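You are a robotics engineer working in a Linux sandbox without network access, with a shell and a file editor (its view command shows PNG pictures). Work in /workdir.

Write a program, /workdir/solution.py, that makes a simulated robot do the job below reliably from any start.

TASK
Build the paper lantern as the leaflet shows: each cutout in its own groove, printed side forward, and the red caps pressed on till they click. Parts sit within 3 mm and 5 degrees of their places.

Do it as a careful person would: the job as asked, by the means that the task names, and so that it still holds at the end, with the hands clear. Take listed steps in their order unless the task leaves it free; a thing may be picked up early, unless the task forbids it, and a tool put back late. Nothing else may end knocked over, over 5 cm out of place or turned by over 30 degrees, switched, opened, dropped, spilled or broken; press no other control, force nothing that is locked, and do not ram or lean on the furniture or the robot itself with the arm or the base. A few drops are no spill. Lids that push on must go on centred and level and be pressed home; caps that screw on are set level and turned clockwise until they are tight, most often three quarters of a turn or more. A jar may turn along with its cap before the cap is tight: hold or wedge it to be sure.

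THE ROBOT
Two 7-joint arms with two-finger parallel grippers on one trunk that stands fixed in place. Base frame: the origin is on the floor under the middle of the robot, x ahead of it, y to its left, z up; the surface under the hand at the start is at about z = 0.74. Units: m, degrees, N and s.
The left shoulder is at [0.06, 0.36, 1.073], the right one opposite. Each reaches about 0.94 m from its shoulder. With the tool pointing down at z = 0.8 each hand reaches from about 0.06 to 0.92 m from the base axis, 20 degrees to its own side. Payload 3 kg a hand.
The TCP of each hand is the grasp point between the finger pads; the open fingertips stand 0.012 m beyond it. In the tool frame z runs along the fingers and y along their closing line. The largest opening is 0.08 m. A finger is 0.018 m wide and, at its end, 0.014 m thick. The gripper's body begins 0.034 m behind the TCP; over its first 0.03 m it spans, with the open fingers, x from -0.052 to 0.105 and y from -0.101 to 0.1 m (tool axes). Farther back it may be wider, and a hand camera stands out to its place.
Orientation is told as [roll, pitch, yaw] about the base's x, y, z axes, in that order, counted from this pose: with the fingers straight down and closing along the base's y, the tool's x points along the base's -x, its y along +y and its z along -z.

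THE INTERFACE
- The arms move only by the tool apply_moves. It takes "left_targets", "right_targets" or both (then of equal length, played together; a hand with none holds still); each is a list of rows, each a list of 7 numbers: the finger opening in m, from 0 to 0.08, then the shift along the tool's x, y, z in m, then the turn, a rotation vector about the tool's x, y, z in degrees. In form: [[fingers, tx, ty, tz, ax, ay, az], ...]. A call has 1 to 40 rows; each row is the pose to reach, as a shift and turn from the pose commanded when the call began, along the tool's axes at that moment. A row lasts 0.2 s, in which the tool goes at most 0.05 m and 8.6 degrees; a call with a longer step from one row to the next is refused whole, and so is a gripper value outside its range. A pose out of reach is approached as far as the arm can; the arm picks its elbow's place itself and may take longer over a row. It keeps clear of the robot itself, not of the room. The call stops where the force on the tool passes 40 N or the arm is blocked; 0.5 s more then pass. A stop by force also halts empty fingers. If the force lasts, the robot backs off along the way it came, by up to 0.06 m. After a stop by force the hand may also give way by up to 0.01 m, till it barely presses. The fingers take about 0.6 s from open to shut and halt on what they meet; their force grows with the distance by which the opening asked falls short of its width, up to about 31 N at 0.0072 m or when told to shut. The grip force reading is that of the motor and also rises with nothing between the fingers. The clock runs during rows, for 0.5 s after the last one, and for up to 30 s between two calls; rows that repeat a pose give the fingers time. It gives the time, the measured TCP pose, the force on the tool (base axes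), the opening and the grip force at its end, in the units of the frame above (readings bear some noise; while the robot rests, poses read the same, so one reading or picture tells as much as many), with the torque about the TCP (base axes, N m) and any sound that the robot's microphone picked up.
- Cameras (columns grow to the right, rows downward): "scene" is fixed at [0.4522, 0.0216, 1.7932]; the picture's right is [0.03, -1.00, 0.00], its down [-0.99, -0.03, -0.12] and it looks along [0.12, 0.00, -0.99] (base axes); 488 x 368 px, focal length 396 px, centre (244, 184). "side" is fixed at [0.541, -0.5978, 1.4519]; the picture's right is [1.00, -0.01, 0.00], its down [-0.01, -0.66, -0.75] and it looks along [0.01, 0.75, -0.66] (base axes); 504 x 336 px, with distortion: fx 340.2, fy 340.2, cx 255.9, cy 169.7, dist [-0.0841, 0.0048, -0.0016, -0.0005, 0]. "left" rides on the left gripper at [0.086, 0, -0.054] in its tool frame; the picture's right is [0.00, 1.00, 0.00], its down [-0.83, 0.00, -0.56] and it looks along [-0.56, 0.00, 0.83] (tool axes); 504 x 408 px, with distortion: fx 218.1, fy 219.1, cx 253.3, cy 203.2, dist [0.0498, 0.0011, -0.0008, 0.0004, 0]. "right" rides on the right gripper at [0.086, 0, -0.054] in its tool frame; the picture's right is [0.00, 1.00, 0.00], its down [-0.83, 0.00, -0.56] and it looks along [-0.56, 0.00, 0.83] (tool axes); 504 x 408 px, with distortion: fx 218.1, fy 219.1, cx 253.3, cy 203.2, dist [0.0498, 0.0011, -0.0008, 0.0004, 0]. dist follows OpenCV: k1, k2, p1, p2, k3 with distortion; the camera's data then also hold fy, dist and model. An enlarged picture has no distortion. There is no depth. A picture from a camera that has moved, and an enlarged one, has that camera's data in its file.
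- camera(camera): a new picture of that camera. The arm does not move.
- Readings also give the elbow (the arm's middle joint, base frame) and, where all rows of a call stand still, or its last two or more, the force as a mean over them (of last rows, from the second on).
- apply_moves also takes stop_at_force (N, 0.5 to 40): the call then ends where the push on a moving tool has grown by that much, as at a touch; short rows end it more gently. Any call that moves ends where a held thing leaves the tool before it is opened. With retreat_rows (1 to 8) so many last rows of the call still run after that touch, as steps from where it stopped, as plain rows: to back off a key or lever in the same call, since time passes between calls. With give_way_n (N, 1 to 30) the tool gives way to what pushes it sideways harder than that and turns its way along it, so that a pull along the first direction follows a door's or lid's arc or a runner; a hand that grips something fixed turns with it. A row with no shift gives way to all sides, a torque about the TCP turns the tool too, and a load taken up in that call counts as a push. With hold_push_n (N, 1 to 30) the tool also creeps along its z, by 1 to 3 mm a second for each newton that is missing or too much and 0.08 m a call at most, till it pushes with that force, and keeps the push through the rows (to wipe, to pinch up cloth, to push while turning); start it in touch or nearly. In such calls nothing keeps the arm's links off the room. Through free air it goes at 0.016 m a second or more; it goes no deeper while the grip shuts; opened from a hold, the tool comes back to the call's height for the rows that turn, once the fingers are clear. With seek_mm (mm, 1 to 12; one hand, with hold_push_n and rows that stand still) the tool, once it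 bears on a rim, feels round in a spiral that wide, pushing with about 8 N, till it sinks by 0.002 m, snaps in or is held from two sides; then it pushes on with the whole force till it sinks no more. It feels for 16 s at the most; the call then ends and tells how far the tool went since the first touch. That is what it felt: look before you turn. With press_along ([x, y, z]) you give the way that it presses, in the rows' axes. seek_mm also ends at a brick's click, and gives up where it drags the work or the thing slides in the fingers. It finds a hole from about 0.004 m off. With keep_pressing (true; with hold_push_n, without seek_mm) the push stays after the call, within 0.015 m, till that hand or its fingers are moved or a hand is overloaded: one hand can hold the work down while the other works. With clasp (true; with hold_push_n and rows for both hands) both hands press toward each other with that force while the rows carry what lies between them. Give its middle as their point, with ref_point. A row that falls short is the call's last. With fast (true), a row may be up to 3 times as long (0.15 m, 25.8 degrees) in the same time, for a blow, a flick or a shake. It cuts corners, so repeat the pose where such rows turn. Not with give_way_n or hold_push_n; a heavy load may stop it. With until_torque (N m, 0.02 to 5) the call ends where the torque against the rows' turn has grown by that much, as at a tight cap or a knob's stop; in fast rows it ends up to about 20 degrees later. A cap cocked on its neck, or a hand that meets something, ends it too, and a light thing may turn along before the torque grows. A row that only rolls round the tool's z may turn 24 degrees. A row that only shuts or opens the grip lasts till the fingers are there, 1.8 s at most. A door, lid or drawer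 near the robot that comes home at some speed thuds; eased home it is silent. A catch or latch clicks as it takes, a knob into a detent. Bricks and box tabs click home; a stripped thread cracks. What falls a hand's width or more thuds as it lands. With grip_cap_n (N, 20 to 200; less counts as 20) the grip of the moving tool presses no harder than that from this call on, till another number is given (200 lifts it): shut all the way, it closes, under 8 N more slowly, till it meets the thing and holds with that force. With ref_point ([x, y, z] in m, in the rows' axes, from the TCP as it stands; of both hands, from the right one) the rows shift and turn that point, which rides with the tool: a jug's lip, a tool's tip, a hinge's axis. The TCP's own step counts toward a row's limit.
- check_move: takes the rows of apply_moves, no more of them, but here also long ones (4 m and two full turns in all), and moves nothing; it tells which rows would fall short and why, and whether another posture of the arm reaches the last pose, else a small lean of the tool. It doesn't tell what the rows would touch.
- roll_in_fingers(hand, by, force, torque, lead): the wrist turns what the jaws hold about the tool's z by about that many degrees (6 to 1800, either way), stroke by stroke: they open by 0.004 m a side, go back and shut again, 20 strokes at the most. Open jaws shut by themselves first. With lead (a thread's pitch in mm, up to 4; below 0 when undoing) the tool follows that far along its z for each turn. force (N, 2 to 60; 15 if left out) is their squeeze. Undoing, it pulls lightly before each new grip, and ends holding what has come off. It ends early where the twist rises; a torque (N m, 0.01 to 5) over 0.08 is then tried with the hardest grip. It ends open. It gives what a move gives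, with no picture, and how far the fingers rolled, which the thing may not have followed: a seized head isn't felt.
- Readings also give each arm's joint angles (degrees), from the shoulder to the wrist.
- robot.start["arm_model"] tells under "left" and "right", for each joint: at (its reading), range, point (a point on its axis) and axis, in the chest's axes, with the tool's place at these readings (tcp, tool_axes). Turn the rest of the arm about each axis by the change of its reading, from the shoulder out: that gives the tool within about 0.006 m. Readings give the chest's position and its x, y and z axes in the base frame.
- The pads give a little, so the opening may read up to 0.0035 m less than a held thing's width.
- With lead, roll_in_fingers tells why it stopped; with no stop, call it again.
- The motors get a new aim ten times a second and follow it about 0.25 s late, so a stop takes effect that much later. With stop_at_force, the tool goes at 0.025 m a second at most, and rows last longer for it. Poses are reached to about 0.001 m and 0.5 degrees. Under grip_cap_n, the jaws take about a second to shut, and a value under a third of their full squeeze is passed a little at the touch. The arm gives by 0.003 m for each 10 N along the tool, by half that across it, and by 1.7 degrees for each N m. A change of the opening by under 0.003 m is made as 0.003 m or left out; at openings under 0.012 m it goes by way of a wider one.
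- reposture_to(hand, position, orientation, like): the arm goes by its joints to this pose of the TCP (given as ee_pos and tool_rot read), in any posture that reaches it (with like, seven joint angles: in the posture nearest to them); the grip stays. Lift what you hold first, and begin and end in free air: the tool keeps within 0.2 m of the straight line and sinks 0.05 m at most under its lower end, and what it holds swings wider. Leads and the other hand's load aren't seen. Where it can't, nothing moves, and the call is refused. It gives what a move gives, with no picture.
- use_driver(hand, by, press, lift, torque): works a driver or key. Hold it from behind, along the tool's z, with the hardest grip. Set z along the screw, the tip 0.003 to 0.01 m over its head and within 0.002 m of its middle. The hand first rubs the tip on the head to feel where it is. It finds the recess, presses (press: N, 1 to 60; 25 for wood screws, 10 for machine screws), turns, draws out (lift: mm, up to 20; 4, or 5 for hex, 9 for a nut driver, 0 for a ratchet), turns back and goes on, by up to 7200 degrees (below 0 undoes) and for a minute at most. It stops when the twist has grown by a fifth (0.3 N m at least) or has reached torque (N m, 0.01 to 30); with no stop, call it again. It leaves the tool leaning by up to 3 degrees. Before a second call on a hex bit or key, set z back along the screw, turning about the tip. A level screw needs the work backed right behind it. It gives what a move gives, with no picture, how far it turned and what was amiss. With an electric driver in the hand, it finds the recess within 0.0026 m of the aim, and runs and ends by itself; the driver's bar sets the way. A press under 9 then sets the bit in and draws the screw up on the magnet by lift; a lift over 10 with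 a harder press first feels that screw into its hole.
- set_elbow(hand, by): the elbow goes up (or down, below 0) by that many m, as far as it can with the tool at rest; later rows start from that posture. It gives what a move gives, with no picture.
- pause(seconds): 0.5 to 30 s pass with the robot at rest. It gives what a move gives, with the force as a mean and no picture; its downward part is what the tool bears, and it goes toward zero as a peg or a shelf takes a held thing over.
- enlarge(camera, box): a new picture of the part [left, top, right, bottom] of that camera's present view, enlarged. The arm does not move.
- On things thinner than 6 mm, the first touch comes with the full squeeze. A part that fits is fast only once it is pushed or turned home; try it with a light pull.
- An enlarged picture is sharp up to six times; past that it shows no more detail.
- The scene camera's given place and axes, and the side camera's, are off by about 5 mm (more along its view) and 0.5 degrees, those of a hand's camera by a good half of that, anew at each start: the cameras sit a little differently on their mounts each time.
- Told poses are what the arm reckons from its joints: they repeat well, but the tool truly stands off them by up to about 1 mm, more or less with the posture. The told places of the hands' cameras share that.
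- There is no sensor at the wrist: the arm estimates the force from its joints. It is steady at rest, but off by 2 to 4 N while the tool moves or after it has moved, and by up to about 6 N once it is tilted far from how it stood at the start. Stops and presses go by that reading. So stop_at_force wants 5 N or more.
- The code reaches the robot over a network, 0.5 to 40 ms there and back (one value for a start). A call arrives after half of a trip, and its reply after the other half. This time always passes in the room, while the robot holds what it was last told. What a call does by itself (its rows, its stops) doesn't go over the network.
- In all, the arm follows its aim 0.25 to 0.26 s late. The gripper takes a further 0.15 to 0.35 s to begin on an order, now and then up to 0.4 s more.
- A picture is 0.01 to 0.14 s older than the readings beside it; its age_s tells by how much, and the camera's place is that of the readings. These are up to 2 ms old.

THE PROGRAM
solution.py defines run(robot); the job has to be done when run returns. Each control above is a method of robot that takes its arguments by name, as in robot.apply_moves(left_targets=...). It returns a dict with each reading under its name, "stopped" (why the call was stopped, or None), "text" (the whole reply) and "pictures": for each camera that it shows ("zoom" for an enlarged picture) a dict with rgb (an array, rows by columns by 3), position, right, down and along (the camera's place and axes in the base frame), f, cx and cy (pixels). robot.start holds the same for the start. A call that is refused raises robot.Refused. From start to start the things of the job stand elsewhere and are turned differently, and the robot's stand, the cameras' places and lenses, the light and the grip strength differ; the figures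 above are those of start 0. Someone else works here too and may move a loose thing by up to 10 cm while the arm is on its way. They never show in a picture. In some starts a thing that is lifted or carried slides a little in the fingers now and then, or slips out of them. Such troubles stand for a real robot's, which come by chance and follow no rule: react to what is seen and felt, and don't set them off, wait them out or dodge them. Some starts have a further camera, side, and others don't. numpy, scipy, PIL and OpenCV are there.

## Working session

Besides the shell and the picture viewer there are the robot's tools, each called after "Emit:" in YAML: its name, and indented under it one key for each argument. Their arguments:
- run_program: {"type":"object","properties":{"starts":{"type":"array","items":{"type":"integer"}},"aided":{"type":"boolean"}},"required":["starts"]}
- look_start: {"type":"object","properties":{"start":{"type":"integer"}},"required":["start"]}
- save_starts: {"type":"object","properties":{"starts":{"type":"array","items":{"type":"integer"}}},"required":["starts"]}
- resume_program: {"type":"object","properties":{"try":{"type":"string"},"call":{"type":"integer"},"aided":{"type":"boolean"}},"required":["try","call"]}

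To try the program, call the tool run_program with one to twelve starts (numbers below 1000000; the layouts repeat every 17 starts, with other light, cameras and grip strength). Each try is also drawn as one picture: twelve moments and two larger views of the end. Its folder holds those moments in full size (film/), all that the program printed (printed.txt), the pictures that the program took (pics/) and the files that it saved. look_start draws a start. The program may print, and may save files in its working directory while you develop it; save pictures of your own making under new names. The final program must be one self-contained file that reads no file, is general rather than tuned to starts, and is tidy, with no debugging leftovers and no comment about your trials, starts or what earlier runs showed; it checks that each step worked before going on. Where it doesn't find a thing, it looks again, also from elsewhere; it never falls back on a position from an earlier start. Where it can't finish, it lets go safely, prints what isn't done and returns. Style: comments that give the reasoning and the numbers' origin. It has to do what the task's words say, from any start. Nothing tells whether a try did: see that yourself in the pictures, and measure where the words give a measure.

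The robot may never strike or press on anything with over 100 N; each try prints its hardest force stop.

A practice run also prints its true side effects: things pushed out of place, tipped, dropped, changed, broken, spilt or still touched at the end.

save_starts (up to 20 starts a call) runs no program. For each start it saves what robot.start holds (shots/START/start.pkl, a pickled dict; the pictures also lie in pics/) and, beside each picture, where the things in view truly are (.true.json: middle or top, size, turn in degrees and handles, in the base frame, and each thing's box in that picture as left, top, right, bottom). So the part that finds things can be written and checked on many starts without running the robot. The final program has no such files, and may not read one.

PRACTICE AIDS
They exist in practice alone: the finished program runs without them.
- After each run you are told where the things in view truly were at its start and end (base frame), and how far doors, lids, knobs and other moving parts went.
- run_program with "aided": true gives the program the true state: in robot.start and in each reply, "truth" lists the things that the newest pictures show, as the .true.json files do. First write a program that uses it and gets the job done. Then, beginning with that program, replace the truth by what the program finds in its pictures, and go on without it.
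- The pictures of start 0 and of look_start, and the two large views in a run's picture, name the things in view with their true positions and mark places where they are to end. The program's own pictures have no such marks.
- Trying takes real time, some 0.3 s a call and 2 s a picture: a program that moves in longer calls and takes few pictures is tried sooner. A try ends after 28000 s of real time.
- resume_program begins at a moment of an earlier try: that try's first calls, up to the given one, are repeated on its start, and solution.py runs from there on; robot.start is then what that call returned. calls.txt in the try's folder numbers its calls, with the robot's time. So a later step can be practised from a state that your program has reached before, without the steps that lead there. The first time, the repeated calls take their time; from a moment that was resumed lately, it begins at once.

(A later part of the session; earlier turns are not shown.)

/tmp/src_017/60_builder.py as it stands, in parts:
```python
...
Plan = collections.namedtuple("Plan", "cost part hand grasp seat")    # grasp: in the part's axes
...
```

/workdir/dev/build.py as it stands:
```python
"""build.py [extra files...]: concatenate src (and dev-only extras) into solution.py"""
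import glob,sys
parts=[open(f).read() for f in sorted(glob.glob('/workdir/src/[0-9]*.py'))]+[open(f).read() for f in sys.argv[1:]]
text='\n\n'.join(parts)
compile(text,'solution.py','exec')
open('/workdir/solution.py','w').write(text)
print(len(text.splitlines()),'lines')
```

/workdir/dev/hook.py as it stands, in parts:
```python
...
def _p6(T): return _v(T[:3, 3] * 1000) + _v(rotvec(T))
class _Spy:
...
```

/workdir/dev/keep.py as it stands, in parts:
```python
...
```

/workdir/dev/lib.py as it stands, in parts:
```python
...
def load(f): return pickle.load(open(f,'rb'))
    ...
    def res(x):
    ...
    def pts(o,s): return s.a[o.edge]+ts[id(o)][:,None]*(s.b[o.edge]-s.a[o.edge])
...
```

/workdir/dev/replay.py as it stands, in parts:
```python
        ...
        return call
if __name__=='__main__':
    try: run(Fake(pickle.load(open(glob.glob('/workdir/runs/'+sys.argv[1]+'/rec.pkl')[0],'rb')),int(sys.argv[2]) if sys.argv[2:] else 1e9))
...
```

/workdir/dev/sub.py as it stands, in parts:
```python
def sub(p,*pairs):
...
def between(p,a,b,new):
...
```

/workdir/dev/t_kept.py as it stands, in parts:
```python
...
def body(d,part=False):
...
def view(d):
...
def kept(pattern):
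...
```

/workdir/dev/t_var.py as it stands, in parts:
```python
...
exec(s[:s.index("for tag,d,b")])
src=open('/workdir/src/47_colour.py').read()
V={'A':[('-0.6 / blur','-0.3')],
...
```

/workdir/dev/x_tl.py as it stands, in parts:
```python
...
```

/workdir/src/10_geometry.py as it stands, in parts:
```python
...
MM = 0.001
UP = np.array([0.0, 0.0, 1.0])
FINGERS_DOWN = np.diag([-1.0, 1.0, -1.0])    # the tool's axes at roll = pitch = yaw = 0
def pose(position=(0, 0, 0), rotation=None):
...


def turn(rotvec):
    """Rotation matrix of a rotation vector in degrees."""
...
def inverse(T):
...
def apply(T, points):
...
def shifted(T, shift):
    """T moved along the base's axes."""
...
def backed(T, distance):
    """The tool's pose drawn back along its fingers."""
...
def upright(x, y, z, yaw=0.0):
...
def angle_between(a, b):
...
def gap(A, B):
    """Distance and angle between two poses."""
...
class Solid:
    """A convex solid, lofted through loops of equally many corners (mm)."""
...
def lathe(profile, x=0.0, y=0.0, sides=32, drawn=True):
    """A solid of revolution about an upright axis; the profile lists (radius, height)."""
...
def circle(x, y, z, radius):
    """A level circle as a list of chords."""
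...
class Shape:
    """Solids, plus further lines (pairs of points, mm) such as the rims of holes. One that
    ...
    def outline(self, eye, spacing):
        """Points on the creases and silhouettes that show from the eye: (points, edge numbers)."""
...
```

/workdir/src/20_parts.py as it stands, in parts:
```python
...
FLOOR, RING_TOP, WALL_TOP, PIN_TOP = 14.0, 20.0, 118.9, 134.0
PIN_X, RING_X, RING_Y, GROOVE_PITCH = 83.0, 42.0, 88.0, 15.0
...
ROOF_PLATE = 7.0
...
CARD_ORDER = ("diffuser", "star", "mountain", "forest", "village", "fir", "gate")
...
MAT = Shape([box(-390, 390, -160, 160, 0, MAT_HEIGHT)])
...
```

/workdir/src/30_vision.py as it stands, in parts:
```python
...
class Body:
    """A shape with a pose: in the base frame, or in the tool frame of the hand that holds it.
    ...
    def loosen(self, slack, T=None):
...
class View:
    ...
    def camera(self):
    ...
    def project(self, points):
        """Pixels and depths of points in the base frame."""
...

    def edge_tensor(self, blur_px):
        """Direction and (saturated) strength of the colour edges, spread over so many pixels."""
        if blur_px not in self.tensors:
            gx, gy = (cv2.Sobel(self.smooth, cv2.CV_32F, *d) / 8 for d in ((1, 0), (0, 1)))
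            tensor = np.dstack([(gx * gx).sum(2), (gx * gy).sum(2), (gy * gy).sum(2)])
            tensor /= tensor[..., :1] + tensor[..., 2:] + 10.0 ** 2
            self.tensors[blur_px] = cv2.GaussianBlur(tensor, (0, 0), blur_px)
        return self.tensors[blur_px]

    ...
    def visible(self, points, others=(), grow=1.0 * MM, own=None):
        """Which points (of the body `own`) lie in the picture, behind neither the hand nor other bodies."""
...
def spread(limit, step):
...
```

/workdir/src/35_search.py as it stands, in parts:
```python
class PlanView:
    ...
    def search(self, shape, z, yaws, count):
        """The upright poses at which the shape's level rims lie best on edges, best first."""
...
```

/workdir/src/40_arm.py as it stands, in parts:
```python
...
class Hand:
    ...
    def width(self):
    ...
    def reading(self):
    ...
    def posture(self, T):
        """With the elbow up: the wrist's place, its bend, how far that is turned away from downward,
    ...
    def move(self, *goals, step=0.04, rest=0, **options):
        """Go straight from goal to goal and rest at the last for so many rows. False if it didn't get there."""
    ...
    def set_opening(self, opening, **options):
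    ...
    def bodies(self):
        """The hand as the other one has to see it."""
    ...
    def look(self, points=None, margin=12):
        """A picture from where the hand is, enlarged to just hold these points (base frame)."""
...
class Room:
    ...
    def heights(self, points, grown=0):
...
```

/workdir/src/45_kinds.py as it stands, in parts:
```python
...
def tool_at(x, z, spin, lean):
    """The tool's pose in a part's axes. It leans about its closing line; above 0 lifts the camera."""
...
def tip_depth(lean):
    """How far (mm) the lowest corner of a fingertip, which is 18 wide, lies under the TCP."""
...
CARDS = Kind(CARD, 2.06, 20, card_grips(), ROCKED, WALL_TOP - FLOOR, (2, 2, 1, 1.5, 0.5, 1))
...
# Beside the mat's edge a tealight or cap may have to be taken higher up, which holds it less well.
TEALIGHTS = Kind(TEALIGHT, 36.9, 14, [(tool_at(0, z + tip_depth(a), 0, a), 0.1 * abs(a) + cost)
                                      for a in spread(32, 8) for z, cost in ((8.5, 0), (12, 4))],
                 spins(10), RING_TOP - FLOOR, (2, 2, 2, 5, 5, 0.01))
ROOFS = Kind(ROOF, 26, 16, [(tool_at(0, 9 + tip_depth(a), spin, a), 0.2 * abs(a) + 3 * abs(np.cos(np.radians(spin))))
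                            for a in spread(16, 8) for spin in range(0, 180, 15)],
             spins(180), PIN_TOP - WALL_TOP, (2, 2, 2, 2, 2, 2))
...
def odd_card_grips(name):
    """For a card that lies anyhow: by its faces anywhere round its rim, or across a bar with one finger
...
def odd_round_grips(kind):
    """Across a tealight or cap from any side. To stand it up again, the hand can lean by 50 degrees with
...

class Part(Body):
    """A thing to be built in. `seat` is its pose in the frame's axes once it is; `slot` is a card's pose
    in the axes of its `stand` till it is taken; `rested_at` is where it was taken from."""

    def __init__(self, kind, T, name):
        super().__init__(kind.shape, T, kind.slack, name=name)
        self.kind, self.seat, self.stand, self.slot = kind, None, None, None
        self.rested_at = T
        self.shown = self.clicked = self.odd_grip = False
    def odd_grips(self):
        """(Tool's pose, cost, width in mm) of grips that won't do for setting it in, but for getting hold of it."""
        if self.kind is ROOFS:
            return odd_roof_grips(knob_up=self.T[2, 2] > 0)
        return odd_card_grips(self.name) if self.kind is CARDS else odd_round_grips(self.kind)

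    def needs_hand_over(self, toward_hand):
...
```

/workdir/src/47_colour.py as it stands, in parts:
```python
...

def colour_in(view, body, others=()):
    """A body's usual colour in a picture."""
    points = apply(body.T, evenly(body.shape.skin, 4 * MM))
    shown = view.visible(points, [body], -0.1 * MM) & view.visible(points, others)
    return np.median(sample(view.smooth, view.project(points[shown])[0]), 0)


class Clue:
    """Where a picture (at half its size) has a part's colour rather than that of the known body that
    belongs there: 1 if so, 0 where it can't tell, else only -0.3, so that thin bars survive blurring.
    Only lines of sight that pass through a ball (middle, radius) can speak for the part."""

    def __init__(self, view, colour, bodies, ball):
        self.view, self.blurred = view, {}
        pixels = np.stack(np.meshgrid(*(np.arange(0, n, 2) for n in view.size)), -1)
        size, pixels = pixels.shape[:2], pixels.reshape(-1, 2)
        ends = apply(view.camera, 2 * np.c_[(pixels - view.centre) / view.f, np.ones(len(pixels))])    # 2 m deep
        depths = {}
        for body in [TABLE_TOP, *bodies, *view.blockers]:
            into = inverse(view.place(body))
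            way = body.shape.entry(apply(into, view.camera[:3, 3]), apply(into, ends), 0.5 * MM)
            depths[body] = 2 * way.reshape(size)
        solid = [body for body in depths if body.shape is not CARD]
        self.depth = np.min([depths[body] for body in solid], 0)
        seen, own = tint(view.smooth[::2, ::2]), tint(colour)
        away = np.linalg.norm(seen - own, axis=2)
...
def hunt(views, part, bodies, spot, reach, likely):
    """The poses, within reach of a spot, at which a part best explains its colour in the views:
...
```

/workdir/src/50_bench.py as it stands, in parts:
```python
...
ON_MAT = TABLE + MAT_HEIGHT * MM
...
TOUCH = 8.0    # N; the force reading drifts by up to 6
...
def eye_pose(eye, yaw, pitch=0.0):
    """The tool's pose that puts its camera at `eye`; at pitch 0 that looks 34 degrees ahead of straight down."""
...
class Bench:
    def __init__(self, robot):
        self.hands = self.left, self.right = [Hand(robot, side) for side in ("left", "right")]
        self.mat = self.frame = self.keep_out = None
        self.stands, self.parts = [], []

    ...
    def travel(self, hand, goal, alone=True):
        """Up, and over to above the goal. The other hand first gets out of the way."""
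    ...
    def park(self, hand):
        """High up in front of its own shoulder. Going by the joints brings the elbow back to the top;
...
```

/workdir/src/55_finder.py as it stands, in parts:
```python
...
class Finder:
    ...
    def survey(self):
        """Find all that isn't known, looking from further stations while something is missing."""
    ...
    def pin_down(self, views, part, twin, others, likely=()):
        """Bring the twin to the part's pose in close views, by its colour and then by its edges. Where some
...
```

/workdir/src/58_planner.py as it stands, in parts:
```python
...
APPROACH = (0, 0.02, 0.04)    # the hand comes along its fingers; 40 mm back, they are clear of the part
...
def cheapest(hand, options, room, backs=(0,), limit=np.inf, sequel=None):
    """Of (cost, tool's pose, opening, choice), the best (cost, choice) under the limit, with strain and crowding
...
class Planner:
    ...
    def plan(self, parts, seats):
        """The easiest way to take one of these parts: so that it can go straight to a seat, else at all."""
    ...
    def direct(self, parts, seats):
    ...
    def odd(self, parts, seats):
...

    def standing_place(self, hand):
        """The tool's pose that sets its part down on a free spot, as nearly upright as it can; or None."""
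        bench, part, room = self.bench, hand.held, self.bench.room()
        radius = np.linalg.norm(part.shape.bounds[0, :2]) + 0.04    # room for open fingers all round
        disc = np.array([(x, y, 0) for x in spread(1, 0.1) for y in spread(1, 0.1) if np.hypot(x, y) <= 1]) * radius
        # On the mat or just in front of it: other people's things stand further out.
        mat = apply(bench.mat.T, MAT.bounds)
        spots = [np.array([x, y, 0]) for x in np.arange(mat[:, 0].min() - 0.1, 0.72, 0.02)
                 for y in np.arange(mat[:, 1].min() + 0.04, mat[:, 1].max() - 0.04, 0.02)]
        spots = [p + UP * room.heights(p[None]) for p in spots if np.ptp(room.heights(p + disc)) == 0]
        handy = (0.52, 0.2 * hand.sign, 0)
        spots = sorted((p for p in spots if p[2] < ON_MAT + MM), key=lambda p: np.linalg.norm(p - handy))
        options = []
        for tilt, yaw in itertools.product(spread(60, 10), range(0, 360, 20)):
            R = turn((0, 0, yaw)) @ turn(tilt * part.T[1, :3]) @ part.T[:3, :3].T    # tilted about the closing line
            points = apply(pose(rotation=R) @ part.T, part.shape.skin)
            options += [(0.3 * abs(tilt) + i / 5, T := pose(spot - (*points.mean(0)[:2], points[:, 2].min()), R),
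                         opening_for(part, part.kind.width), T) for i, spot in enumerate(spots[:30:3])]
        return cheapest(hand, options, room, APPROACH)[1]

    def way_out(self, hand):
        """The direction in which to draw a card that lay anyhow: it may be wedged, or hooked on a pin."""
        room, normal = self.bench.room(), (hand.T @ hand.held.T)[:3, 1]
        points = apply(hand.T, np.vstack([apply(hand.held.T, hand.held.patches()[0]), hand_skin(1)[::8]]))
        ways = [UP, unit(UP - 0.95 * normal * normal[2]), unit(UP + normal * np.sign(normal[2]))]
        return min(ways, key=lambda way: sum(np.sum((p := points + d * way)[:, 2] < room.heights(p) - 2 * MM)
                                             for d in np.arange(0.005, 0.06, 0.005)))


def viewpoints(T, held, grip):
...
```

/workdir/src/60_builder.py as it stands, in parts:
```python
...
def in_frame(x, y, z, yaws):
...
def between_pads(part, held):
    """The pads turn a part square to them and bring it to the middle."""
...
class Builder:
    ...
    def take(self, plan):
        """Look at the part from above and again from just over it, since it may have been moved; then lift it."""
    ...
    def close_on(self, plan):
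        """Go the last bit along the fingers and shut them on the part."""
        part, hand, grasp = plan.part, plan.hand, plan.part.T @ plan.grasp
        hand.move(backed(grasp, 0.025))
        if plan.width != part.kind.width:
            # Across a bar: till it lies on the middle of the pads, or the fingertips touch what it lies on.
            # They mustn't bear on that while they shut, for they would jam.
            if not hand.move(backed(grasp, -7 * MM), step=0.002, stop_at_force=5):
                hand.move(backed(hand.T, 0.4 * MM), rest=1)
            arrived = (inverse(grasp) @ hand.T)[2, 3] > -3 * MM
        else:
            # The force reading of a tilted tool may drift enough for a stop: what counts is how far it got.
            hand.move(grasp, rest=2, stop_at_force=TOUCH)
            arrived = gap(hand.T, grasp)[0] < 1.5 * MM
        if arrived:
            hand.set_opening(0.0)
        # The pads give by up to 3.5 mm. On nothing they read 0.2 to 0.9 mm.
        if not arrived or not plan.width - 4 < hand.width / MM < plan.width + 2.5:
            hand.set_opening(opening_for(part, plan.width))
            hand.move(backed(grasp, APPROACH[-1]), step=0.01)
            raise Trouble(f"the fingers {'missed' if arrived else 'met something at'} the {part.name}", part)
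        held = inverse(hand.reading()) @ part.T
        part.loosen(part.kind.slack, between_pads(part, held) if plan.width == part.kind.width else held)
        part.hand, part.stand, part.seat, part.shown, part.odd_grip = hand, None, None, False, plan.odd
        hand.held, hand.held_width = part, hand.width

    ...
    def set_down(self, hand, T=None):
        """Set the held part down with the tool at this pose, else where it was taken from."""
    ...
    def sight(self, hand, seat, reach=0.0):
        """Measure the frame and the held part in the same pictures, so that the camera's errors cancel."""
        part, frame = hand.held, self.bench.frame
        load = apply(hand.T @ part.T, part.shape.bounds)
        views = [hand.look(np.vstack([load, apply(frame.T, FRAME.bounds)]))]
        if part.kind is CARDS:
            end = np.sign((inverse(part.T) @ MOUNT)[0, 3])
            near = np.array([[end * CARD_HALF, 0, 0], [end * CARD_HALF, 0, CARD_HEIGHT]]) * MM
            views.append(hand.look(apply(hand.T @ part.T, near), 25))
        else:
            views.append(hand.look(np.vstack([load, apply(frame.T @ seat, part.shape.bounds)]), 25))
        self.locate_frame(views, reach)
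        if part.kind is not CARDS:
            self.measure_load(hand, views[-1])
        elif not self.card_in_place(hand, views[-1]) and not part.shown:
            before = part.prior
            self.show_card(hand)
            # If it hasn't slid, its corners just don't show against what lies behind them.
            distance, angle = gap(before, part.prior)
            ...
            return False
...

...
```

```bash
cd /workdir; cat > /tmp/e3.py <<'EOF'
exec(open('dev/sub.py').read())
sub('30_vision.py','''    def edge_tensor(self''','''    def lines_of_sight(self):
        """For every other row and column, the point (base frame) that lies 2 m deep behind the pixel."""
        flat = (np.stack(np.meshgrid(*(np.arange(0, n, 2) for n in self.size)), -1) - self.centre) / self.f
        return apply(self.camera, 2 * np.dstack([flat, np.ones(flat.shape[:2])]))

    def edge_tensor(self''')
between('47_colour.py','def colour_in(','class Clue','''def colour_in(view, body, others=()):
    """The colour of most of a body's pixels. Seen from above that is its top, which mirrors the table least."""
    ends = view.lines_of_sight().reshape(-1, 3)
    shown = view.visible(ends, others) & ~view.visible(ends, [body], -0.5 * MM)
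    return np.median(view.smooth[::2, ::2].reshape(-1, 3)[shown], 0)


''')
sub('47_colour.py','''        pixels = np.stack(np.meshgrid(*(np.arange(0, n, 2) for n in view.size)), -1)
        size, pixels = pixels.shape[:2], pixels.reshape(-1, 2)
        ends = apply(view.camera, 2 * np.c_[(pixels - view.centre) / view.f, np.ones(len(pixels))])    # 2 m deep
''','''        ends = view.lines_of_sight()
        size, ends = ends.shape[:2], ends.reshape(-1, 3)
''')
EOF
python /tmp/e3.py; cat > dev/t_col.py <<'EOF'
exec(open('/workdir/dev/t_kept.py').read())
for f in sorted(glob.glob('/workdir/dev/data/tl_*.pkl'))[::2]:
    D=load(f); s=f.split('tl_')[1][:-4]+' '
    old={tuple(np.round(b['T'][:2,3],2)):b['colour'] for b in D['bodies']}
    for c in D['colours']:
        b=body(c['part']); col=colour_in(view(c['view']),b,[body(o) for o in c['others']])
        o=min(D['bodies'],key=lambda d:np.linalg.norm(d['T'][:3,3]-b.T[:3,3])+(d['name']!=b.name))['colour']
        if b.name in sys.argv[1:]: s+=' %s%s %s>%s'%(b.name[:2],'*'*int(b.T[2,3]<0.744),o.astype(int),col.astype(int))
    print(s)
EOF
python dev/t_col.py tealight roof; python dev/t_col.py cap frame | head -3;  python dev/t_col.py stand | head -3
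```

```text
025_start2  ro [83 68 50]>[100  81  61] te* [164 150 123]>[200 195 182] te* [164 150 123]>[203 198 184]
025_start4  ro [106  76  51]>[124  88  57] te [205 180 144]>[254 253 227] te [187 163 130]>[225 209 180]
026_start3  ro [109  82  59]>[132  98  68] te [121 112  91]>[184 175 155] te [151 136 107]>[206 197 175]
026_start6  ro [133  98  65]>[154 110  73] te* [178 152 118]>[217 200 174] te* [192 164 126]>[235 218 189]
031_start38  ro [103  78  54]>[119  89  61] te [176 163 132]>[228 225 210] te [155 141 118]>[187 178 158]
033_start108  ro [90 67 46]>[104  76  51] te* [182 156 122]>[225 208 183] te* [163 139 108]>[201 186 163]
034_start112  ro [105  75  49]>[125  86  55] te* [149 121  89]>[199 179 153] te [173 155 124]>[243 232 207]
034_start118  ro [108  78  53]>[124  89  58] te [175 151 120]>[218 203 182] te* [181 158 125]>[225 212 190]
025_start2  fr [114  85  57]>[119  89  63] ca [121  57  52]>[191  70  58] ca [119  54  51]>[189  68  56]
025_start4  fr [124  87  55]>[133  94  61] ca [90 44 35]>[146  49  36] ca [93 37 32]>[144  48  35]
026_start3  fr [111  81  52]>[118  87  57] ca [123  60  51]>[195  69  54] ca [112  53  47]>[179  62  49]
025_start2  st [78 65 46]>[95 81 60] st [91 79 57]>[112 102  79]
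025_start4  st [104  81  52]>[130 104  71] st [84 67 45]>[100  81  55]
026_start3  st [74 61 42]>[100  85  60] st [93 75 50]>[112  94  69]
```

```bash
cd /workdir; L=$(for d in runs/*/; do b=$(basename $d); [ -f $d/hunts.pkl ] && [ -f $d/rec.pkl ] && [ ! -f dev/data/tl_$b.pkl ] && echo $b; done); echo $L; echo $L | wc -w; time (echo $L | xargs -n 6 -P 2 python dev/x_tl.py 2>&1 | grep -v " ok")
```

```text
024_start0 024_start10 024_start11 027_start0 027_start11 027_start4 031_start3 031_start37 032_start105 032_start3 032_start37 033_start110 034_start119
13
real	1m42.312s
user	3m5.113s
sys	0m9.046s
```

```bash
cd /workdir; cat > dev/t_hunt2.py <<'EOF'
"""wide hunts with the stored and with newly read colours: how far is the best guess from the final pose?"""
exec(open('/workdir/dev/t_kept.py').read())
files=sorted(glob.glob('/workdir/dev/data/tl_*.pkl'))[int(sys.argv[1])::2]
for f in files:
    run=f.split('tl_')[1][:-4]; D=load(f); new=[]
    for c in D['colours']:
        b=body(c['part']); o=min(D['bodies'],key=lambda d:np.linalg.norm(d['T'][:3,3]-b.T[:3,3])+(d['name']!=b.name))
        new.append((b.name,colour_in(view(c['view']),b,[body(o) for o in c['others']]),b.T))
    H=[h for n,h in kept(run)]
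    for i,h in enumerate(H):
        if len(h['args'])!=3 or abs(h['args'][1]-.17)>.01 or i+1>=len(H): continue
        if sys.argv[2:] and h['part']['name'] not in sys.argv[2:]: continue
        part=body(h['part'],True); V=[view(v) for v in h['views']]; B=[body(b) for b in h['bodies']]
        ref=apply(H[i+1]['args'][2][0],part.shape.bounds.mean(0))
        if h['truth']: ref=min((np.array(t['centre']) for t in h['truth']),key=lambda c:np.linalg.norm(c-ref))
        if run=='034_start112': ref=np.array([.556,-.026,.759])
        s='%s:%d %s z%.0f'%(run,h['n'],part.name,ref[2]*1000)
        for mode in (0,1):
            if mode:
                for b in B+[part]:
                    at=h['args'][2][0] if b is part else b.T
                    c=[n for n in new if n[0]==b.name]
                    if c: b.colour=min(c,key=lambda n:np.linalg.norm(n[2][:3,3]-at[:3,3]))[1]
            R=hunt(V,part,B,*h['args'])
            s+='  | '+' '.join('%4.0f'%(np.linalg.norm(apply(T,part.shape.bounds.mean(0))-ref)*1000) for T in R)
        print(s,flush=True)
EOF
time (python dev/t_hunt2.py 0 > /tmp/a.txt 2>&1 & python dev/t_hunt2.py 1 > /tmp/b.txt 2>&1; wait); sort -k2,2 /tmp/a.txt /tmp/b.txt
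```

```text
026_start12:613 cap z758  |  222  223  295  |  224  209  199
026_start12:688 cap z749  |   20  105   96  |   20   95   99
026_start12:716 cap z749  |    2  224  215  |    2  224  163
026_start3:201 cap z772  |    2   24   25  |    1   88  109
026_start4:239 cap z757  |    4  144   82  |    3  109   83
026_start6:287 cap z757  |    2  254  278  |    2  115  114
031_start3:343 cap z761  |    0   66   86  |    3   75   73
031_start3:377 cap z758  |    0   68   66  |    1   67   65
031_start3:389 cap z758  |    0   72   93  |    1   68  103
033_start108:327 cap z750  |    0  200  192  |    0  201  191
033_start110:280 cap z759  |    0   75   69  |    2   76   84
034_start117:341 cap z748  |    0  165  168  |    3  174  166
034_start117:359 cap z749  |    0  166  166  |    2  173  170
034_start117:377 cap z750  |    0  173  172  |    0  167  170
034_start119:322 cap z758  |    0  198  200  |    1  198  211
031_start38:351 diffuser z743  |    0  155  506  |    0  111  223
031_start38:369 diffuser z743  |    0   83  172  |    0  158   90
031_start38:387 diffuser z743  |    0  154   78  |    0  200  100
031_start37:229 fir z807  |    0  138   91  |    0  138   91
032_start105:179 forest z805  |    0   87  115  |    0   87  115
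032_start3:175 mountain z790  |    0  165  178  |    2  134  170
026_start12:217 roof z897  |   20  130  254  |   21  135  132
026_start12:297 roof z897  |   20  130  245  |   20  136  184
026_start12:369 roof z897  |   20  133  256  |   21  131  257
026_start12:443 roof z897  |   21  131  246  |   20  104  212
026_start12:521 roof z897  |   21  131  243  |   23  132  322
026_start3:152 roof z882  |   25  123  306  |   25  111  235
026_start4:214 roof z755  |    6  133  136  |    4  149  141
026_start6:218 roof z761  |   26  156  148  |   27  148  156
026_start6:239 roof z761  |   27  157  113  |   28  146  156
027_start0:76 roof z763  |   22  122  224  |   21  120  226
027_start11:80 roof z763  |   23  120  255  |   25  124  254
027_start4:80 roof z763  |   25  107  271  |   25  122  132
032_start3:289 roof z738  |    0  130  219  |    0  163  143
025_start2:75 tealight z759  |  394  363  376  |  356  335  259
025_start3:75 tealight z787  |   12  162  110  |   11  104  225
025_start4:78 tealight z767  |   12  102  101  |    9  114  101
026_start12:117 tealight z767  |   12   99  104  |    9  116  104
026_start12:142 tealight z767  |   11   77  105  |    9  160   97
026_start12:172 tealight z781  |  245  196  229  |  245  137  198
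026_start12:88 tealight z781  |   10  166  171  |    9  161  166
026_start3:75 tealight z787  |   12  157  148  |   11  141  104
026_start4:141 tealight z766  |    2   70  380  |    3   63   68
026_start4:169 tealight z781  |  282  100   86  |  281   88   91
026_start4:71 tealight z749  |    0  185  172  |    3  213  171
026_start4:95 tealight z767  |   10  130  167  |   10  154  155
026_start6:139 tealight z759  |   14  102  118  |    9   68  292
026_start6:165 tealight z759  |   15  118  129  |   12   67   63
026_start6:71 tealight z752  |    0  138  258  |    2  356  311
026_start6:94 tealight z759  |   12  166  270  |   12  359  314
031_start12:100 tealight z752  |    0  292  301  |    1  251  271
031_start38:101 tealight z759  |    0  156  159  |   11   69  143
032_start38:100 tealight z756  |    0  162  144  |   13  157  151
033_start108:91 tealight z753  |    0  221  180  |    3   84   96
033_start38:99 tealight z755  |    0  155  118  |   13  128  128
034_start112:169 tealight z759  |  187  206  208  |    8  219   98
034_start112:254 tealight z759  |  189  208  209  |    7  198  204
034_start112:87 tealight z759  |  208  189  209  |   10  201  209
034_start117:72 tealight z772  |    0  134  149  |    1  150   63
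034_start118:96 tealight z778  |    0   86  180  |   12  222  228
032_start37:210 village z807  |    0   76  103  |    1  103  105
034_start117:204 village z805  |    0   74  102  |    0   77  101
real	6m45.318s
user	11m42.459s
sys	0m51.078s
```

```bash
cd /workdir; cat > dev/t_pin2.py <<'EOF'
"""pin_down with the stored and with newly read colours"""
exec(open('/workdir/dev/t_kept.py').read())
files=sorted(glob.glob('/workdir/dev/data/tl_*.pkl'))[int(sys.argv[1])::2]
_f=fit; LOG=[]
def fit(v,b,*a): r=_f(v,b,*a); LOG.append(b[0]); return r
for f in files:
    run=f.split('tl_')[1][:-4]; D=load(f); new=[]
    if run=='034_start112': continue
    for c in D['colours']:
        b=body(c['part']); new.append((b.name,colour_in(view(c['view']),b,[body(o) for o in c['others']]),b.T))
    for n,h in kept(run):
        if len(h['args'])!=3 or h['args'][1]>.1 or h['part']['name'] not in sys.argv[2:]: continue
        part=body(h['part'],True); V=[view(v) for v in h['views']]; B=[body(b) for b in h['bodies']]; likely=h['args'][2]
        bench=Bench.__new__(Bench); bench.mat=next(b for b in B if b.name=='mat')
        s='%s %s'%(n,part.name); res=[]
        for mode in (0,1):
            if mode:
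                for b in B+[part]:
                    at=likely[min(1,len(likely)-1)] if b is part else b.T
                    c=[n for n in new if n[0]==b.name]
                    if c: b.colour=min(c,key=lambda n:np.linalg.norm(n[2][:3,3]-at[:3,3]))[1]
            twin=Body(part.shape,likely[0]); LOG.clear()
            ok=Finder(bench).pin_down(V,part,twin,B,likely[1:]); b=min(LOG,key=lambda b:gap(b.T,twin.T)[0]); res.append(twin)
            s+='  | %d %.2f/%d tilt %.0f'%(ok,b.support,b.seen,angle_between(twin.T[:3,2],UP))
        print(s,' diff %.1f %.0f'%(np.linalg.norm(res[0].middle-res[1].middle)*1000,angle_between(res[0].T[:3,2],res[1].T[:3,2])),flush=True)
EOF
time (python dev/t_pin2.py 0 tealight cap > /tmp/a.txt 2>&1 & python dev/t_pin2.py 1 tealight cap > /tmp/b.txt 2>&1; wait); sort -k2,2 /tmp/a.txt /tmp/b.txt
```

```text
026_start12:623 cap  | 0 0.57/54 tilt 92  | 0 0.57/67 tilt 5  diff 17.3 95
026_start12:633 cap  | 0 0.61/38 tilt 18  | 0 0.58/102 tilt 134  diff 185.0 122
026_start12:647 cap  | 1 0.93/169 tilt 90  | 1 0.96/167 tilt 91  diff 0.1 0
026_start12:694 cap  | 1 0.93/167 tilt 90  | 1 0.93/169 tilt 91  diff 0.0 0
026_start12:723 cap  | 1 0.91/164 tilt 90  | 1 0.90/164 tilt 90  diff 0.0 0
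026_start3:209 cap  | 1 0.77/106 tilt 1  | 1 0.77/106 tilt 0  diff 0.1 1
026_start4:245 cap  | 1 0.83/165 tilt 90  | 1 0.86/166 tilt 89  diff 0.1 1
026_start6:293 cap  | 1 0.94/182 tilt 90  | 1 0.94/182 tilt 90  diff 0.1 0
031_start3:349 cap  | 1 1.00/102 tilt 0  | 1 1.00/102 tilt 0  diff 0.0 0
031_start3:383 cap  | 1 0.82/102 tilt 0  | 1 0.80/102 tilt 1  diff 0.1 0
031_start3:395 cap  | 1 0.87/102 tilt 0  | 1 0.87/102 tilt 1  diff 0.0 0
033_start108:333 cap  | 1 0.83/104 tilt 1  | 1 0.83/104 tilt 1  diff 0.0 0
033_start110:286 cap  | 1 0.99/102 tilt 0  | 1 0.99/102 tilt 0  diff 0.0 0
034_start117:351 cap  | 1 0.94/173 tilt 90  | 1 0.98/175 tilt 90  diff 0.1 0
034_start117:369 cap  | 1 0.95/173 tilt 90  | 1 0.94/174 tilt 91  diff 0.0 0
034_start117:387 cap  | 1 0.96/172 tilt 90  | 1 0.95/172 tilt 90  diff 0.0 0
034_start119:328 cap  | 1 0.82/79 tilt 3  | 1 0.84/82 tilt 3  diff 0.1 1
025_start2:82 tealight  | 0 0.34/167 tilt 127  | 0 0.54/57 tilt 145  diff 78.3 71
025_start3:83 tealight  | 1 0.90/284 tilt 0  | 1 0.91/283 tilt 0  diff 0.0 0
025_start4:84 tealight  | 1 0.85/283 tilt 0  | 1 0.85/284 tilt 0  diff 0.0 0
026_start12:123 tealight  | 1 0.99/284 tilt 0  | 1 0.99/284 tilt 0  diff 0.0 0
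026_start12:148 tealight  | 1 0.86/288 tilt 0  | 1 0.86/288 tilt 0  diff 0.0 0
026_start12:178 tealight  | 1 0.99/283 tilt 0  | 1 0.99/281 tilt 0  diff 0.0 0
026_start12:94 tealight  | 1 0.99/193 tilt 0  | 1 0.99/192 tilt 0  diff 0.0 0
026_start3:83 tealight  | 1 0.99/285 tilt 0  | 1 0.99/284 tilt 0  diff 0.0 0
026_start4:101 tealight  | 1 0.91/283 tilt 0  | 1 0.91/282 tilt 0  diff 0.0 0
026_start4:147 tealight  | 1 1.00/282 tilt 92  | 1 1.00/282 tilt 92  diff 0.0 0
026_start4:175 tealight  | 1 0.82/282 tilt 0  | 1 0.82/282 tilt 0  diff 0.0 0
026_start4:77 tealight  | 1 1.00/289 tilt 0  | 1 1.00/287 tilt 0  diff 0.0 0
026_start6:100 tealight  | 1 1.00/282 tilt 0  | 1 1.00/280 tilt 0  diff 0.0 0
026_start6:145 tealight  | 1 0.99/289 tilt 0  | 1 0.99/289 tilt 0  diff 0.0 0
026_start6:171 tealight  | 1 0.99/282 tilt 0  | 1 1.00/280 tilt 0  diff 0.0 0
026_start6:77 tealight  | 1 1.00/281 tilt 0  | 1 1.00/284 tilt 0  diff 0.0 0
031_start12:106 tealight  | 1 0.95/283 tilt 0  | 1 0.94/285 tilt 0  diff 0.0 0
031_start38:107 tealight  | 1 0.82/282 tilt 0  | 1 0.82/281 tilt 0  diff 0.0 0
032_start38:106 tealight  | 1 0.94/281 tilt 0  | 1 0.94/282 tilt 0  diff 0.0 0
033_start108:97 tealight  | 1 0.97/284 tilt 0  | 1 0.96/283 tilt 0  diff 0.0 0
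033_start38:105 tealight  | 1 0.90/284 tilt 0  | 1 0.90/284 tilt 1  diff 0.1 1
034_start117:78 tealight  | 1 0.92/196 tilt 0  | 1 0.93/193 tilt 0  diff 0.1 0
034_start118:104 tealight  | 1 1.00/283 tilt 0  | 1 1.00/284 tilt 0  diff 0.0 0
real	7m44.846s
user	14m3.681s
sys	0m28.232s
```

```bash
cd /workdir; cat > /tmp/e4.py <<'EOF'
exec(open('dev/sub.py').read())
sub('45_kinds.py','''class Part(Body):''','''def fetching_grips(part):
    """From above and turned any way, only to fetch a tealight or cap that lies on its side out of a tight spot."""
    corners = np.vstack([apply(part.T, solid.corners) for solid in part.shape.solids])
    middle, grips = apply(part.T, (0, 0, 10 * MM)), []
    for yaw, lean in itertools.product(range(0, 360, 15), spread(32, 16)):
        T = shifted(tool_at(0, tip_depth(lean) - 5, yaw, lean), middle)    # the fingertips 5 mm under its middle
        across = apply(inverse(T), corners)[:, 1]
        T = T @ pose((0, (across.min() + across.max()) / 2, 0))
        grips.append((inverse(part.T) @ T, 25 + 0.1 * abs(lean), np.ptp(across) / MM))
    return grips


class Part(Body):''',
'''        return odd_card_grips(self.name) if self.kind is CARDS else odd_round_grips(self.kind)
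''','''        return odd_card_grips(self.name) if self.kind is CARDS else odd_round_grips(self.kind) + fetching_grips(self)
''')
between('58_planner.py','    def standing_place(','    def way_out(','''    def standing_place(self, hand):
        """The tool's pose that sets its part down on a free spot, as nearly upright as it can; or None."""
        bench, part, room = self.bench, hand.held, self.bench.room()
        radius = np.linalg.norm(part.shape.bounds[0, :2]) + 0.04    # room for open fingers all round
        disc = np.array([(x, y, 0) for x in spread(1, 0.1) for y in spread(1, 0.1) if np.hypot(x, y) <= 1])
        # On the mat or just in front of it: other people's things stand further out.
        mat = apply(bench.mat.T, MAT.bounds)
        spots = [np.array([x, y, 0]) for x in np.arange(mat[:, 0].min() - 0.1, 0.72, 0.02)
                 for y in np.arange(mat[:, 1].min() + 0.04, mat[:, 1].max() - 0.04, 0.02)]
        spots = [p + UP * room.heights(p[None]) for p in spots if np.ptp(room.heights(p + radius * disc)) == 0]

        def awkwardness(spot):
            """Best in front of the hand, and with nothing high within the 115 mm that a turning hand sweeps."""
            hemmed_in = room.heights(spot + 0.115 * disc).max() > ON_MAT + 0.04
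            return np.linalg.norm(spot - (0.52, 0.2 * hand.sign, spot[2])) + 0.2 * hemmed_in

        spots = sorted((p for p in spots if p[2] < ON_MAT + MM), key=awkwardness)
        ways = [(25, hand.T[:3, :3])]    # as it lay
        if abs(part.T[1, 2]) < 0.1:    # held across its axis, it can be turned upright about the closing line
            ways += [(0.3 * abs(tilt), turn(tilt * part.T[1, :3]) @ part.T[:3, :3].T) for tilt in spread(60, 10)]
        options = []
        for (cost, R), yaw in itertools.product(ways, range(0, 360, 20)):
            R = turn((0, 0, yaw)) @ R
            points = apply(pose(rotation=R) @ part.T, part.shape.skin)
            options += [(cost + i / 5, T := pose(spot - (*points.mean(0)[:2], points[:, 2].min()), R),
                         hand.held_width + 14 * MM, T) for i, spot in enumerate(spots[:30:3])]
        return cheapest(hand, options, room, APPROACH)[1]

''')
sub('60_builder.py','''            # Across a bar: till it lies on the middle of the pads, or the fingertips touch what it lies on.
''','''            # Across a bar or aslant: till it lies on the middle of the pads, or the fingertips touch what it lies on.
''','''        # The pads give by up to 3.5 mm. On nothing they read 0.2 to 0.9 mm.
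        if not arrived or not plan.width - 4 < hand.width / MM < plan.width + 2.5:
''','''        # The pads give by up to 3.5 mm, and may turn a round part to its usual width. On nothing they read under 1 mm.
        least = (plan.width if part.kind is CARDS else part.kind.width) - 4
        if not arrived or not least < hand.width / MM < plan.width + 2.5:
''')
EOF
python /tmp/e4.py; cat > dev/t_mc.py <<'EOF'
"""where round the frame can a fallen cap or tealight be taken?"""
exec(open('/workdir/dev/t_kept.py').read())
class R: pass
def bench_of(run):
    D=load(f'/workdir/dev/data/tl_{run}.pkl'); r=R(); r.start=dict(D['start']); r.start['pictures']={k:{**p,'rgb':cv2.imdecode(p['rgb'],1)} for k,p in r.start['pictures'].items()}
    B=Builder(r); b=B.bench
    for d in D['bodies']:
        x=body(d,d['shape'] in ('CARD','TEALIGHT','CAP','ROOF'))
        if isinstance(x,Part): b.parts.append(x)
        elif x.name=='stand': b.stands.append(x)
        else: setattr(b,x.name or 'keep_out',x)
    return B
around=range(0,360,10)
rings=[T for s in (-1,1) for T in in_frame(s*RING_X,RING_Y,FLOOR,around)]
pins=[T for s in (-1,1) for T in in_frame(s*PIN_X,0,WALL_TOP+ROOF_PLATE,around)]
if __name__=='__main__':
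  name,lying,N=sys.argv[1],int(sys.argv[2]),int(sys.argv[3]); rng=np.random.default_rng(1); C=collections.Counter()
  for run in ('034_start117','034_start112','034_start121','033_start108'):
    B=bench_of(run); b=B.bench; part=next(p for p in b.parts if p.name==name)
    if name=='cap':
        for p in b.parts:
            if p.kind is CARDS: p.T=b.frame.T@in_frame(0,(3-CARD_ORDER.index(p.name))*GROOVE_PITCH,FLOOR,[0])[0]
            if p.kind is ROOFS: p.T=b.frame.T@in_frame(0,0,WALL_TOP,[0])[0]
        for p,s in zip([p for p in b.parts if p.kind is TEALIGHTS],rings[::36]): p.T=b.frame.T@s
    room=b.room(part); n=0
    while n<N:
        xy=rng.uniform((-190,-150),(190,200)); c=apply(b.frame.T,np.r_[xy,0]*MM)
        T=upright(*c[:2],0,rng.uniform(0,360))@pose(rotation=turn((90*lying,0,0)))@pose((0,0,-.01)); pts=apply(T,part.shape.skin); h=room.heights(pts)
        if np.ptp(h)>0.009 or h.max()>ON_MAT+.02: continue
        n+=1; part.T=shifted(T,UP*np.max(h-pts[:,2])); t=time.time(); seats=pins if name=='cap' else rings
        p=(not lying and B.planner.direct([part],seats)) or B.planner.odd([part],seats)
        k='none' if not p else 'direct' if not p.odd else 'odd' if p.width==part.kind.width else 'fetch'; C[k]+=1
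        if k in ('none','fetch'): print(run[-3:],k,xy.round(),'world',c[:2].round(2),'%.0fs'%(time.time()-t),flush=True)
  print(name,lying,dict(C))
EOF
time (python dev/t_mc.py cap 1 15 > /tmp/a.txt 2>&1 & python dev/t_mc.py tealight 0 15 > /tmp/b.txt 2>&1; wait); cat /tmp/a.txt /tmp/b.txt
```

```text
117 none [125.  -7.] world [ 0.61 -0.  ] 10s
117 fetch [ -18. -103.] world [0.51 0.14] 11s
117 none [-113.  -58.] world [0.55 0.23] 10s
117 fetch [-85. -94.] world [0.52 0.21] 12s
117 fetch [   6. -109.] world [0.5  0.11] 11s
117 fetch [-175.   35.] world [0.65 0.3 ] 7s
117 fetch [-134.  137.] world [0.75 0.25] 5s
117 none [ 84. 142.] world [0.76 0.04] 4s
117 none [-108.   74.] world [0.69 0.23] 7s
112 fetch [176. -97.] world [ 0.57 -0.06] 12s
112 fetch [124. 160.] world [ 0.82 -0.  ] 5s
112 none [-127.  -19.] world [0.64 0.25] 5s
112 none [ 73. -87.] world [0.58 0.05] 9s
112 fetch [140.  71.] world [ 0.73 -0.02] 8s
112 fetch [  75. -105.] world [0.56 0.05] 10s
112 none [ 33. 144.] world [0.81 0.09] 5s
112 none [ -4. -76.] world [0.59 0.12] 8s
112 fetch [177.  -9.] world [ 0.65 -0.06] 6s
121 none [-119.  -13.] world [ 0.59 -0.05] 8s
121 none [130. -13.] world [0.58 0.2 ] 11s
121 fetch [ 154. -144.] world [0.71 0.22] 4s
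121 fetch [ 40. 132.] world [0.44 0.1 ] 12s
121 none [ 27. -95.] world [0.67 0.1 ] 9s
121 fetch [-131.   29.] world [ 0.55 -0.07] 10s
108 fetch [131. 179.] world [0.7  0.28] 6s
108 fetch [-145.  -24.] world [0.47 0.02] 13s
108 fetch [ -80. -116.] world [ 0.55 -0.05] 11s
108 none [-108.   -5.] world [0.5  0.05] 12s
108 fetch [146. -39.] world [0.76 0.07] 5s
108 fetch [142.  -3.] world [0.75 0.1 ] 5s
108 fetch [162.  68.] world [0.75 0.17] 4s
108 fetch [-147.   13.] world [0.46 0.06] 14s
108 fetch [  97. -127.] world [ 0.73 -0.03] 4s
cap 1 {'odd': 27, 'none': 12, 'fetch': 21}
117 none [125.  -7.] world [ 0.61 -0.  ] 20s
117 none [-175.   35.] world [0.65 0.3 ] 11s
117 none [ 4. 29.] world [0.64 0.12] 17s
112 none [-127.  -19.] world [0.64 0.25] 12s
112 none [-119.  -13.] world [0.65 0.24] 12s
112 none [130. -13.] world [ 0.65 -0.01] 17s
112 none [-114.  196.] world [0.86 0.23] 4s
112 none [-45.  26.] world [0.69 0.17] 13s
121 none [-20. -20.] world [0.59 0.05] 18s
121 none [-177.  -85.] world [ 0.66 -0.11] 15s
121 none [-173.  -89.] world [ 0.67 -0.1 ] 16s
121 none [14.  8.] world [0.56 0.08] 19s
108 none [ 124. -128.] world [ 0.75 -0.03] 12s
108 none [162.  68.] world [0.75 0.17] 9s
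108 none [-0. -1.] world [0.61 0.07] 18s
108 none [170.  77.] world [0.76 0.19] 9s
tealight 0 {'direct': 43, 'none': 16, 'odd': 1}
real	7m40.925s
user	13m6.705s
sys	0m0.424s
```

```bash
cd /workdir; cat > dev/slips.py <<'EOF'
import glob,re,numpy as np
for f in sorted(glob.glob('/workdir/runs/*/log.txt')):
    L=open(f).read().splitlines()
    if any('DROPPED' in l for l in L): continue
    fr=None
    for i,l in enumerate(L):
        m=re.search(r'frame [\d.]+/\d+ moved .* at \[([-\d. ]+)\] ([-\d.]+)',l)
        if m: fr=(np.array(m[1].split(),float),np.radians(float(m[2])))
        if 'slipped out' in l and 'TROUBLE' in l:
            g=max(j for j in range(i) if re.search(r'apply . 1 \[0.0 0.0 0.0 0.0\]',L[j]))
            t0=float(L[g].split()[1]); k=max(j for j in range(i) if ' apply ' in L[j] or ' repos ' in L[j]); t=float(L[k].split()[1])
            P=lambda s:np.array(re.search(r'-> \[([-\d. ]+)\]',s)[1].split(),float)
            loc=lambda p:(np.array([[np.cos(fr[1]),np.sin(fr[1])],[-np.sin(fr[1]),np.cos(fr[1])]])@(p[:2]-fr[0][:2])).round()
            h=[x for x in L[i:] if ' hunt ' in x][:2]
            land=np.array(re.search(r'[a-z] \[([-\d ]+)\]\d',h[-1])[1].split(),float) if h else None
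            print(f.split('/')[-2],l.split()[4],'dt %.1f'%(t-t0),'calls',sum(' apply ' in x for x in L[g+1:k+1]),'from',loc(P(L[g])),'hand',loc(P(L[k])),'z %.0f'%P(L[k])[2],'land',None if land is None else (loc(land),land[2]))
EOF
python dev/slips.py
```

```text
014_start1 roof dt 2.0 calls 1 from [-139.  307.] hand [-138.  308.] z 934 land None
015_start6 mountain dt 3.4 calls 2 from [  86. -263.] hand [  63. -171.] z 1012 land None
016_start12 tealight dt 1.5 calls 1 from [217. -71.] hand [216. -71.] z 876 land None
016_start2 gate dt 75.8 calls 32 from [-255. -154.] hand [-80.  82.] z 1056 land None
016_start9 tealight dt 4.8 calls 2 from [  32. -115.] hand [-40.  90.] z 935 land None
017_start37 tealight dt 6.1 calls 3 from [187.  -9.] hand [-43.  88.] z 905 land None
017_start38 tealight dt 9.8 calls 4 from [310. 122.] hand [43. 88.] z 904 land None
018_start8 diffuser dt 2.0 calls 1 from [-236.  200.] hand [-236.  200.] z 1013 land None
019_start0 forest dt 13.2 calls 4 from [-235.  162.] hand [  36. -132.] z 1087 land None
021_start0 village dt 2.0 calls 1 from [237. 157.] hand [237. 158.] z 1012 land None
027_start0 roof dt 14.3 calls 7 from [-219.  -87.] hand [-219. -155.] z 992 land (array([-278.,  -29.]), np.float64(743.0))
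027_start1 roof dt 10.3 calls 6 from [-143.  309.] hand [-142.  308.] z 1073 land None
027_start11 roof dt 18.1 calls 7 from [192. -31.] hand [222.  95.] z 957 land (array([197., -41.]), np.float64(740.0))
027_start4 roof dt 13.7 calls 6 from [-194. -121.] hand [-154. -218.] z 1001 land (array([-265., -131.]), np.float64(742.0))
031_start37 fir dt 3.3 calls 2 from [-211.  131.] hand [-99.  38.] z 1014 land (array([-130.,   62.]), np.float64(814.0))
031_start38 tealight dt 4.7 calls 2 from [310. 122.] hand [187. 106.] z 936 land (array([204., 110.]), np.float64(754.0))
031_start38 diffuser dt 258.0 calls 88 from [-293.  108.] hand [  98. -207.] z 1080 land (array([ 140., -159.]), np.float64(744.0))
032_start105 forest dt 1.5 calls 1 from [-213.  212.] hand [-212.  211.] z 956 land (array([-196.,  212.]), np.float64(807.0))
032_start3 mountain dt 26.4 calls 8 from [257. 127.] hand [16. 15.] z 918 land (array([-0., 14.]), np.float64(818.0))
032_start3 roof dt 2.2 calls 1 from [-217.  -28.] hand [-218.  -28.] z 933 land (array([-220.,  -26.]), np.float64(740.0))
032_start37 village dt 1.5 calls 1 from [258. 208.] hand [258. 207.] z 981 land (array([241., 210.]), np.float64(807.0))
032_start38 tealight dt 2.0 calls 1 from [311. 122.] hand [311. 122.] z 934 land (array([312., 119.]), np.float64(753.0))
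034_start112 tealight dt 3.5 calls 2 from [ 165. -189.] hand [107. -61.] z 933 land (array([205., 137.]), np.float64(790.0))
034_start117 tealight dt 5.4 calls 2 from [ 289. -100.] hand [43. 86.] z 934 land (array([42., 93.]), np.float64(773.0))
034_start117 village dt 2.0 calls 1 from [234. 163.] hand [235. 163.] z 1013 land (array([217., 164.]), np.float64(806.0))
034_start117 cap dt 3.2 calls 2 from [221. -97.] hand [123. -65.] z 934 land (array([ 124., -113.]), np.float64(750.0))
034_start118 tealight dt 8.0 calls 3 from [184. -30.] hand [41. 87.] z 934 land (array([25., 86.]), np.float64(774.0))
```

```bash
cd /workdir; cat dev/x_roof.py; tail -12 dev/hook.py; head -5 runs/034_start117/calls.txt; ls runs/034_start117/pics | wc -l
```

```text
def run(robot):
    old = _pk.load(open('/workdir/runs/026_start4/rec.pkl', 'rb'))[0][2]
    old['pictures'] = {k: {**p, 'rgb': cv2.imdecode(p['rgb'], 1)} for k, p in old['pictures'].items()}
    s = {**old, **{k: v for k, v in robot.start.items() if k != 'pictures'}}
    s['pictures'] = {k: robot.camera(camera=k)['pictures'][k] for k in ('left', 'right')}
    robot.start = s
    b = Builder(_Spy(robot)); bench = b.bench
    for h in bench.hands: h.opening = WIDE_OPEN; h.set_opening(WIDE_OPEN)
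    m = b.finder.missing
    b.finder.missing = lambda: [n for n in m() if n not in ('roof', 'tealight', 'cap')]
    try:
        b.finder.survey()
        roof = Part(ROOFS, upright(0.6, 0.25, ON_MAT), 'roof'); roof.colour = bench.frame.colour * 1.25; bench.parts.append(roof)
        roof.colour = [h for h in _pk.load(open('/workdir/runs/026_start4/hunts.pkl', 'rb')) if h['part']['name'] == 'roof'][0]['part']['colour']
        seats = in_frame(0, 0, WALL_TOP, (0, 180))
        b.find_again(roof, seats); b.install('roof', seats)
    finally:
        _pk.dump(_REC, open('rec.pkl', 'wb'))
    r = _play(self, poses, **o)
    b = _ST.get('b')
    if self.held and b and _ST.get('seat') is not None:
        A = inverse(b.frame.T @ _ST['seat']) @ self.reading() @ self.held.T; A = pose(rotation=_ST['seat'][:3, :3]) @ A @ pose(rotation=_ST['seat'][:3, :3].T)
        if np.linalg.norm(A[:2, 3]) < .01: _log('      off seat', _p6(A))
    return r
Hand.play = _pl
_above = Builder.above
def _ab(self, hand, seat, *a):
    _ST['b'], _ST['seat'] = self.bench, seat; return _above(self, hand, seat, *a)
Builder.above = _ab
_wrap(Builder, 'seated', lambda s, r, p: f"{p.name} {r}")
1 1.8 s reposture_to
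2 4.0 s apply_moves
3 4.0 s enlarge
4 6.7 s reposture_to
5 9.2 s apply_moves
296
```

```bash
cd /workdir; cat > dev/x_flame.py <<'EOF'
def run(robot):
    b = Builder(_Spy(robot)); bench = b.bench; L, R = bench.hands
    ims = []
    for yaw in (0, 90, -90):
        bench.travel(L, pose((0.45, 0.12, 1.0), turn((0, 0, yaw)) @ FINGERS_DOWN))
        bench.travel(R, eye_pose(np.array([0.45, -0.33, 1.15]), 90, -45), alone=False)
        v = R.look(apply(L.T, np.array([[-.13, -.13, .02], [.13, .13, .02], [-.13, -.13, -.25], [.13, .13, -.25]])))
        im = cv2.resize(np.ascontiguousarray(v.rgb), None, fx=1.3, fy=1.3)
        shapes = [(Shape([Solid(s.loops / MM) for s in B.shape.solids]), B.T) for B in L.bodies()]
        shapes.append((Shape([lathe([(25, -68), (55, -45), (72, 0)], sides=16)]), pose(L.posture(L.T)[0])))
        for sh, T in shapes:
            for p in v.project(apply(T, sh.outline(apply(inverse(T), v.camera[:3, 3]), 5 / v.f)[0]))[0]:
                cv2.circle(im, tuple(int(c) for c in p * 1.3), 1, (255, 0, 255), -1)
        ims.append(im)
    cv2.imwrite('hand.png', np.hstack(ims)[..., ::-1])
    bench.park(L); bench.park(R)
    b.finder.survey()
    part = min((p for p in bench.parts if p.kind is TEALIGHTS), key=lambda p: p.T[1, 3])
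    truth = lambda: print([(t['centre'], t['tilt']) for t in robot.camera(camera='scene')['truth'] if 'tealight' in t['name']])
    truth()
    for lean, z in ((20, 23), (30, 23), (0, 26)):
        G = tool_at(0, z + tip_depth(lean), 0, lean)
        part.T = pose(part.T[:3, 3])
        b.take(Plan(part, R, G, 8.8, True))
        print('width', R.width, 'gap', _p6(inverse(G) @ inverse(part.T)))
        R.move(shifted(R.T, (0.0, -0.1, 0.0)), shifted(R.T, (-0.1, -0.1, 0)) @ pose(rotation=turn((0, -lean, 0))))
        v = R.look(apply(R.T @ part.T, part.shape.bounds), 40); cv2.imwrite('flame%d.png' % lean, v.rgb[..., ::-1])
        b.set_down(R); bench.park(R); truth()
EOF
python - <<'EOF'
s=open('/workdir/src/60_builder.py').read()
s=s.replace("least = (plan.width if part.kind is CARDS else part.kind.width) - 4","least = (plan.width if part.kind is CARDS else min(plan.width, part.kind.width)) - 4")
open('/workdir/src/60_builder.py','w').write(s)
EOF
cat > dev/x_notouch.py <<'EOF'
import inspect as _in, textwrap as _tw
_src = _tw.dedent('''
def close_on(self, plan):
    part, hand, grasp = plan.part, plan.hand, plan.part.T @ plan.grasp
    hand.move(backed(grasp, 0.025)); hand.move(grasp, rest=2, stop_at_force=TOUCH); hand.set_opening(0.0)
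    part.loosen(part.kind.slack, between_pads(part, inverse(hand.reading()) @ part.T))
    part.hand = hand; hand.held, hand.held_width = part, hand.width
''')
exec(_src); Builder.close_on = close_on
EOF
python dev/build.py dev/hook.py dev/x_notouch.py dev/x_flame.py
```

```text
2359 lines
```

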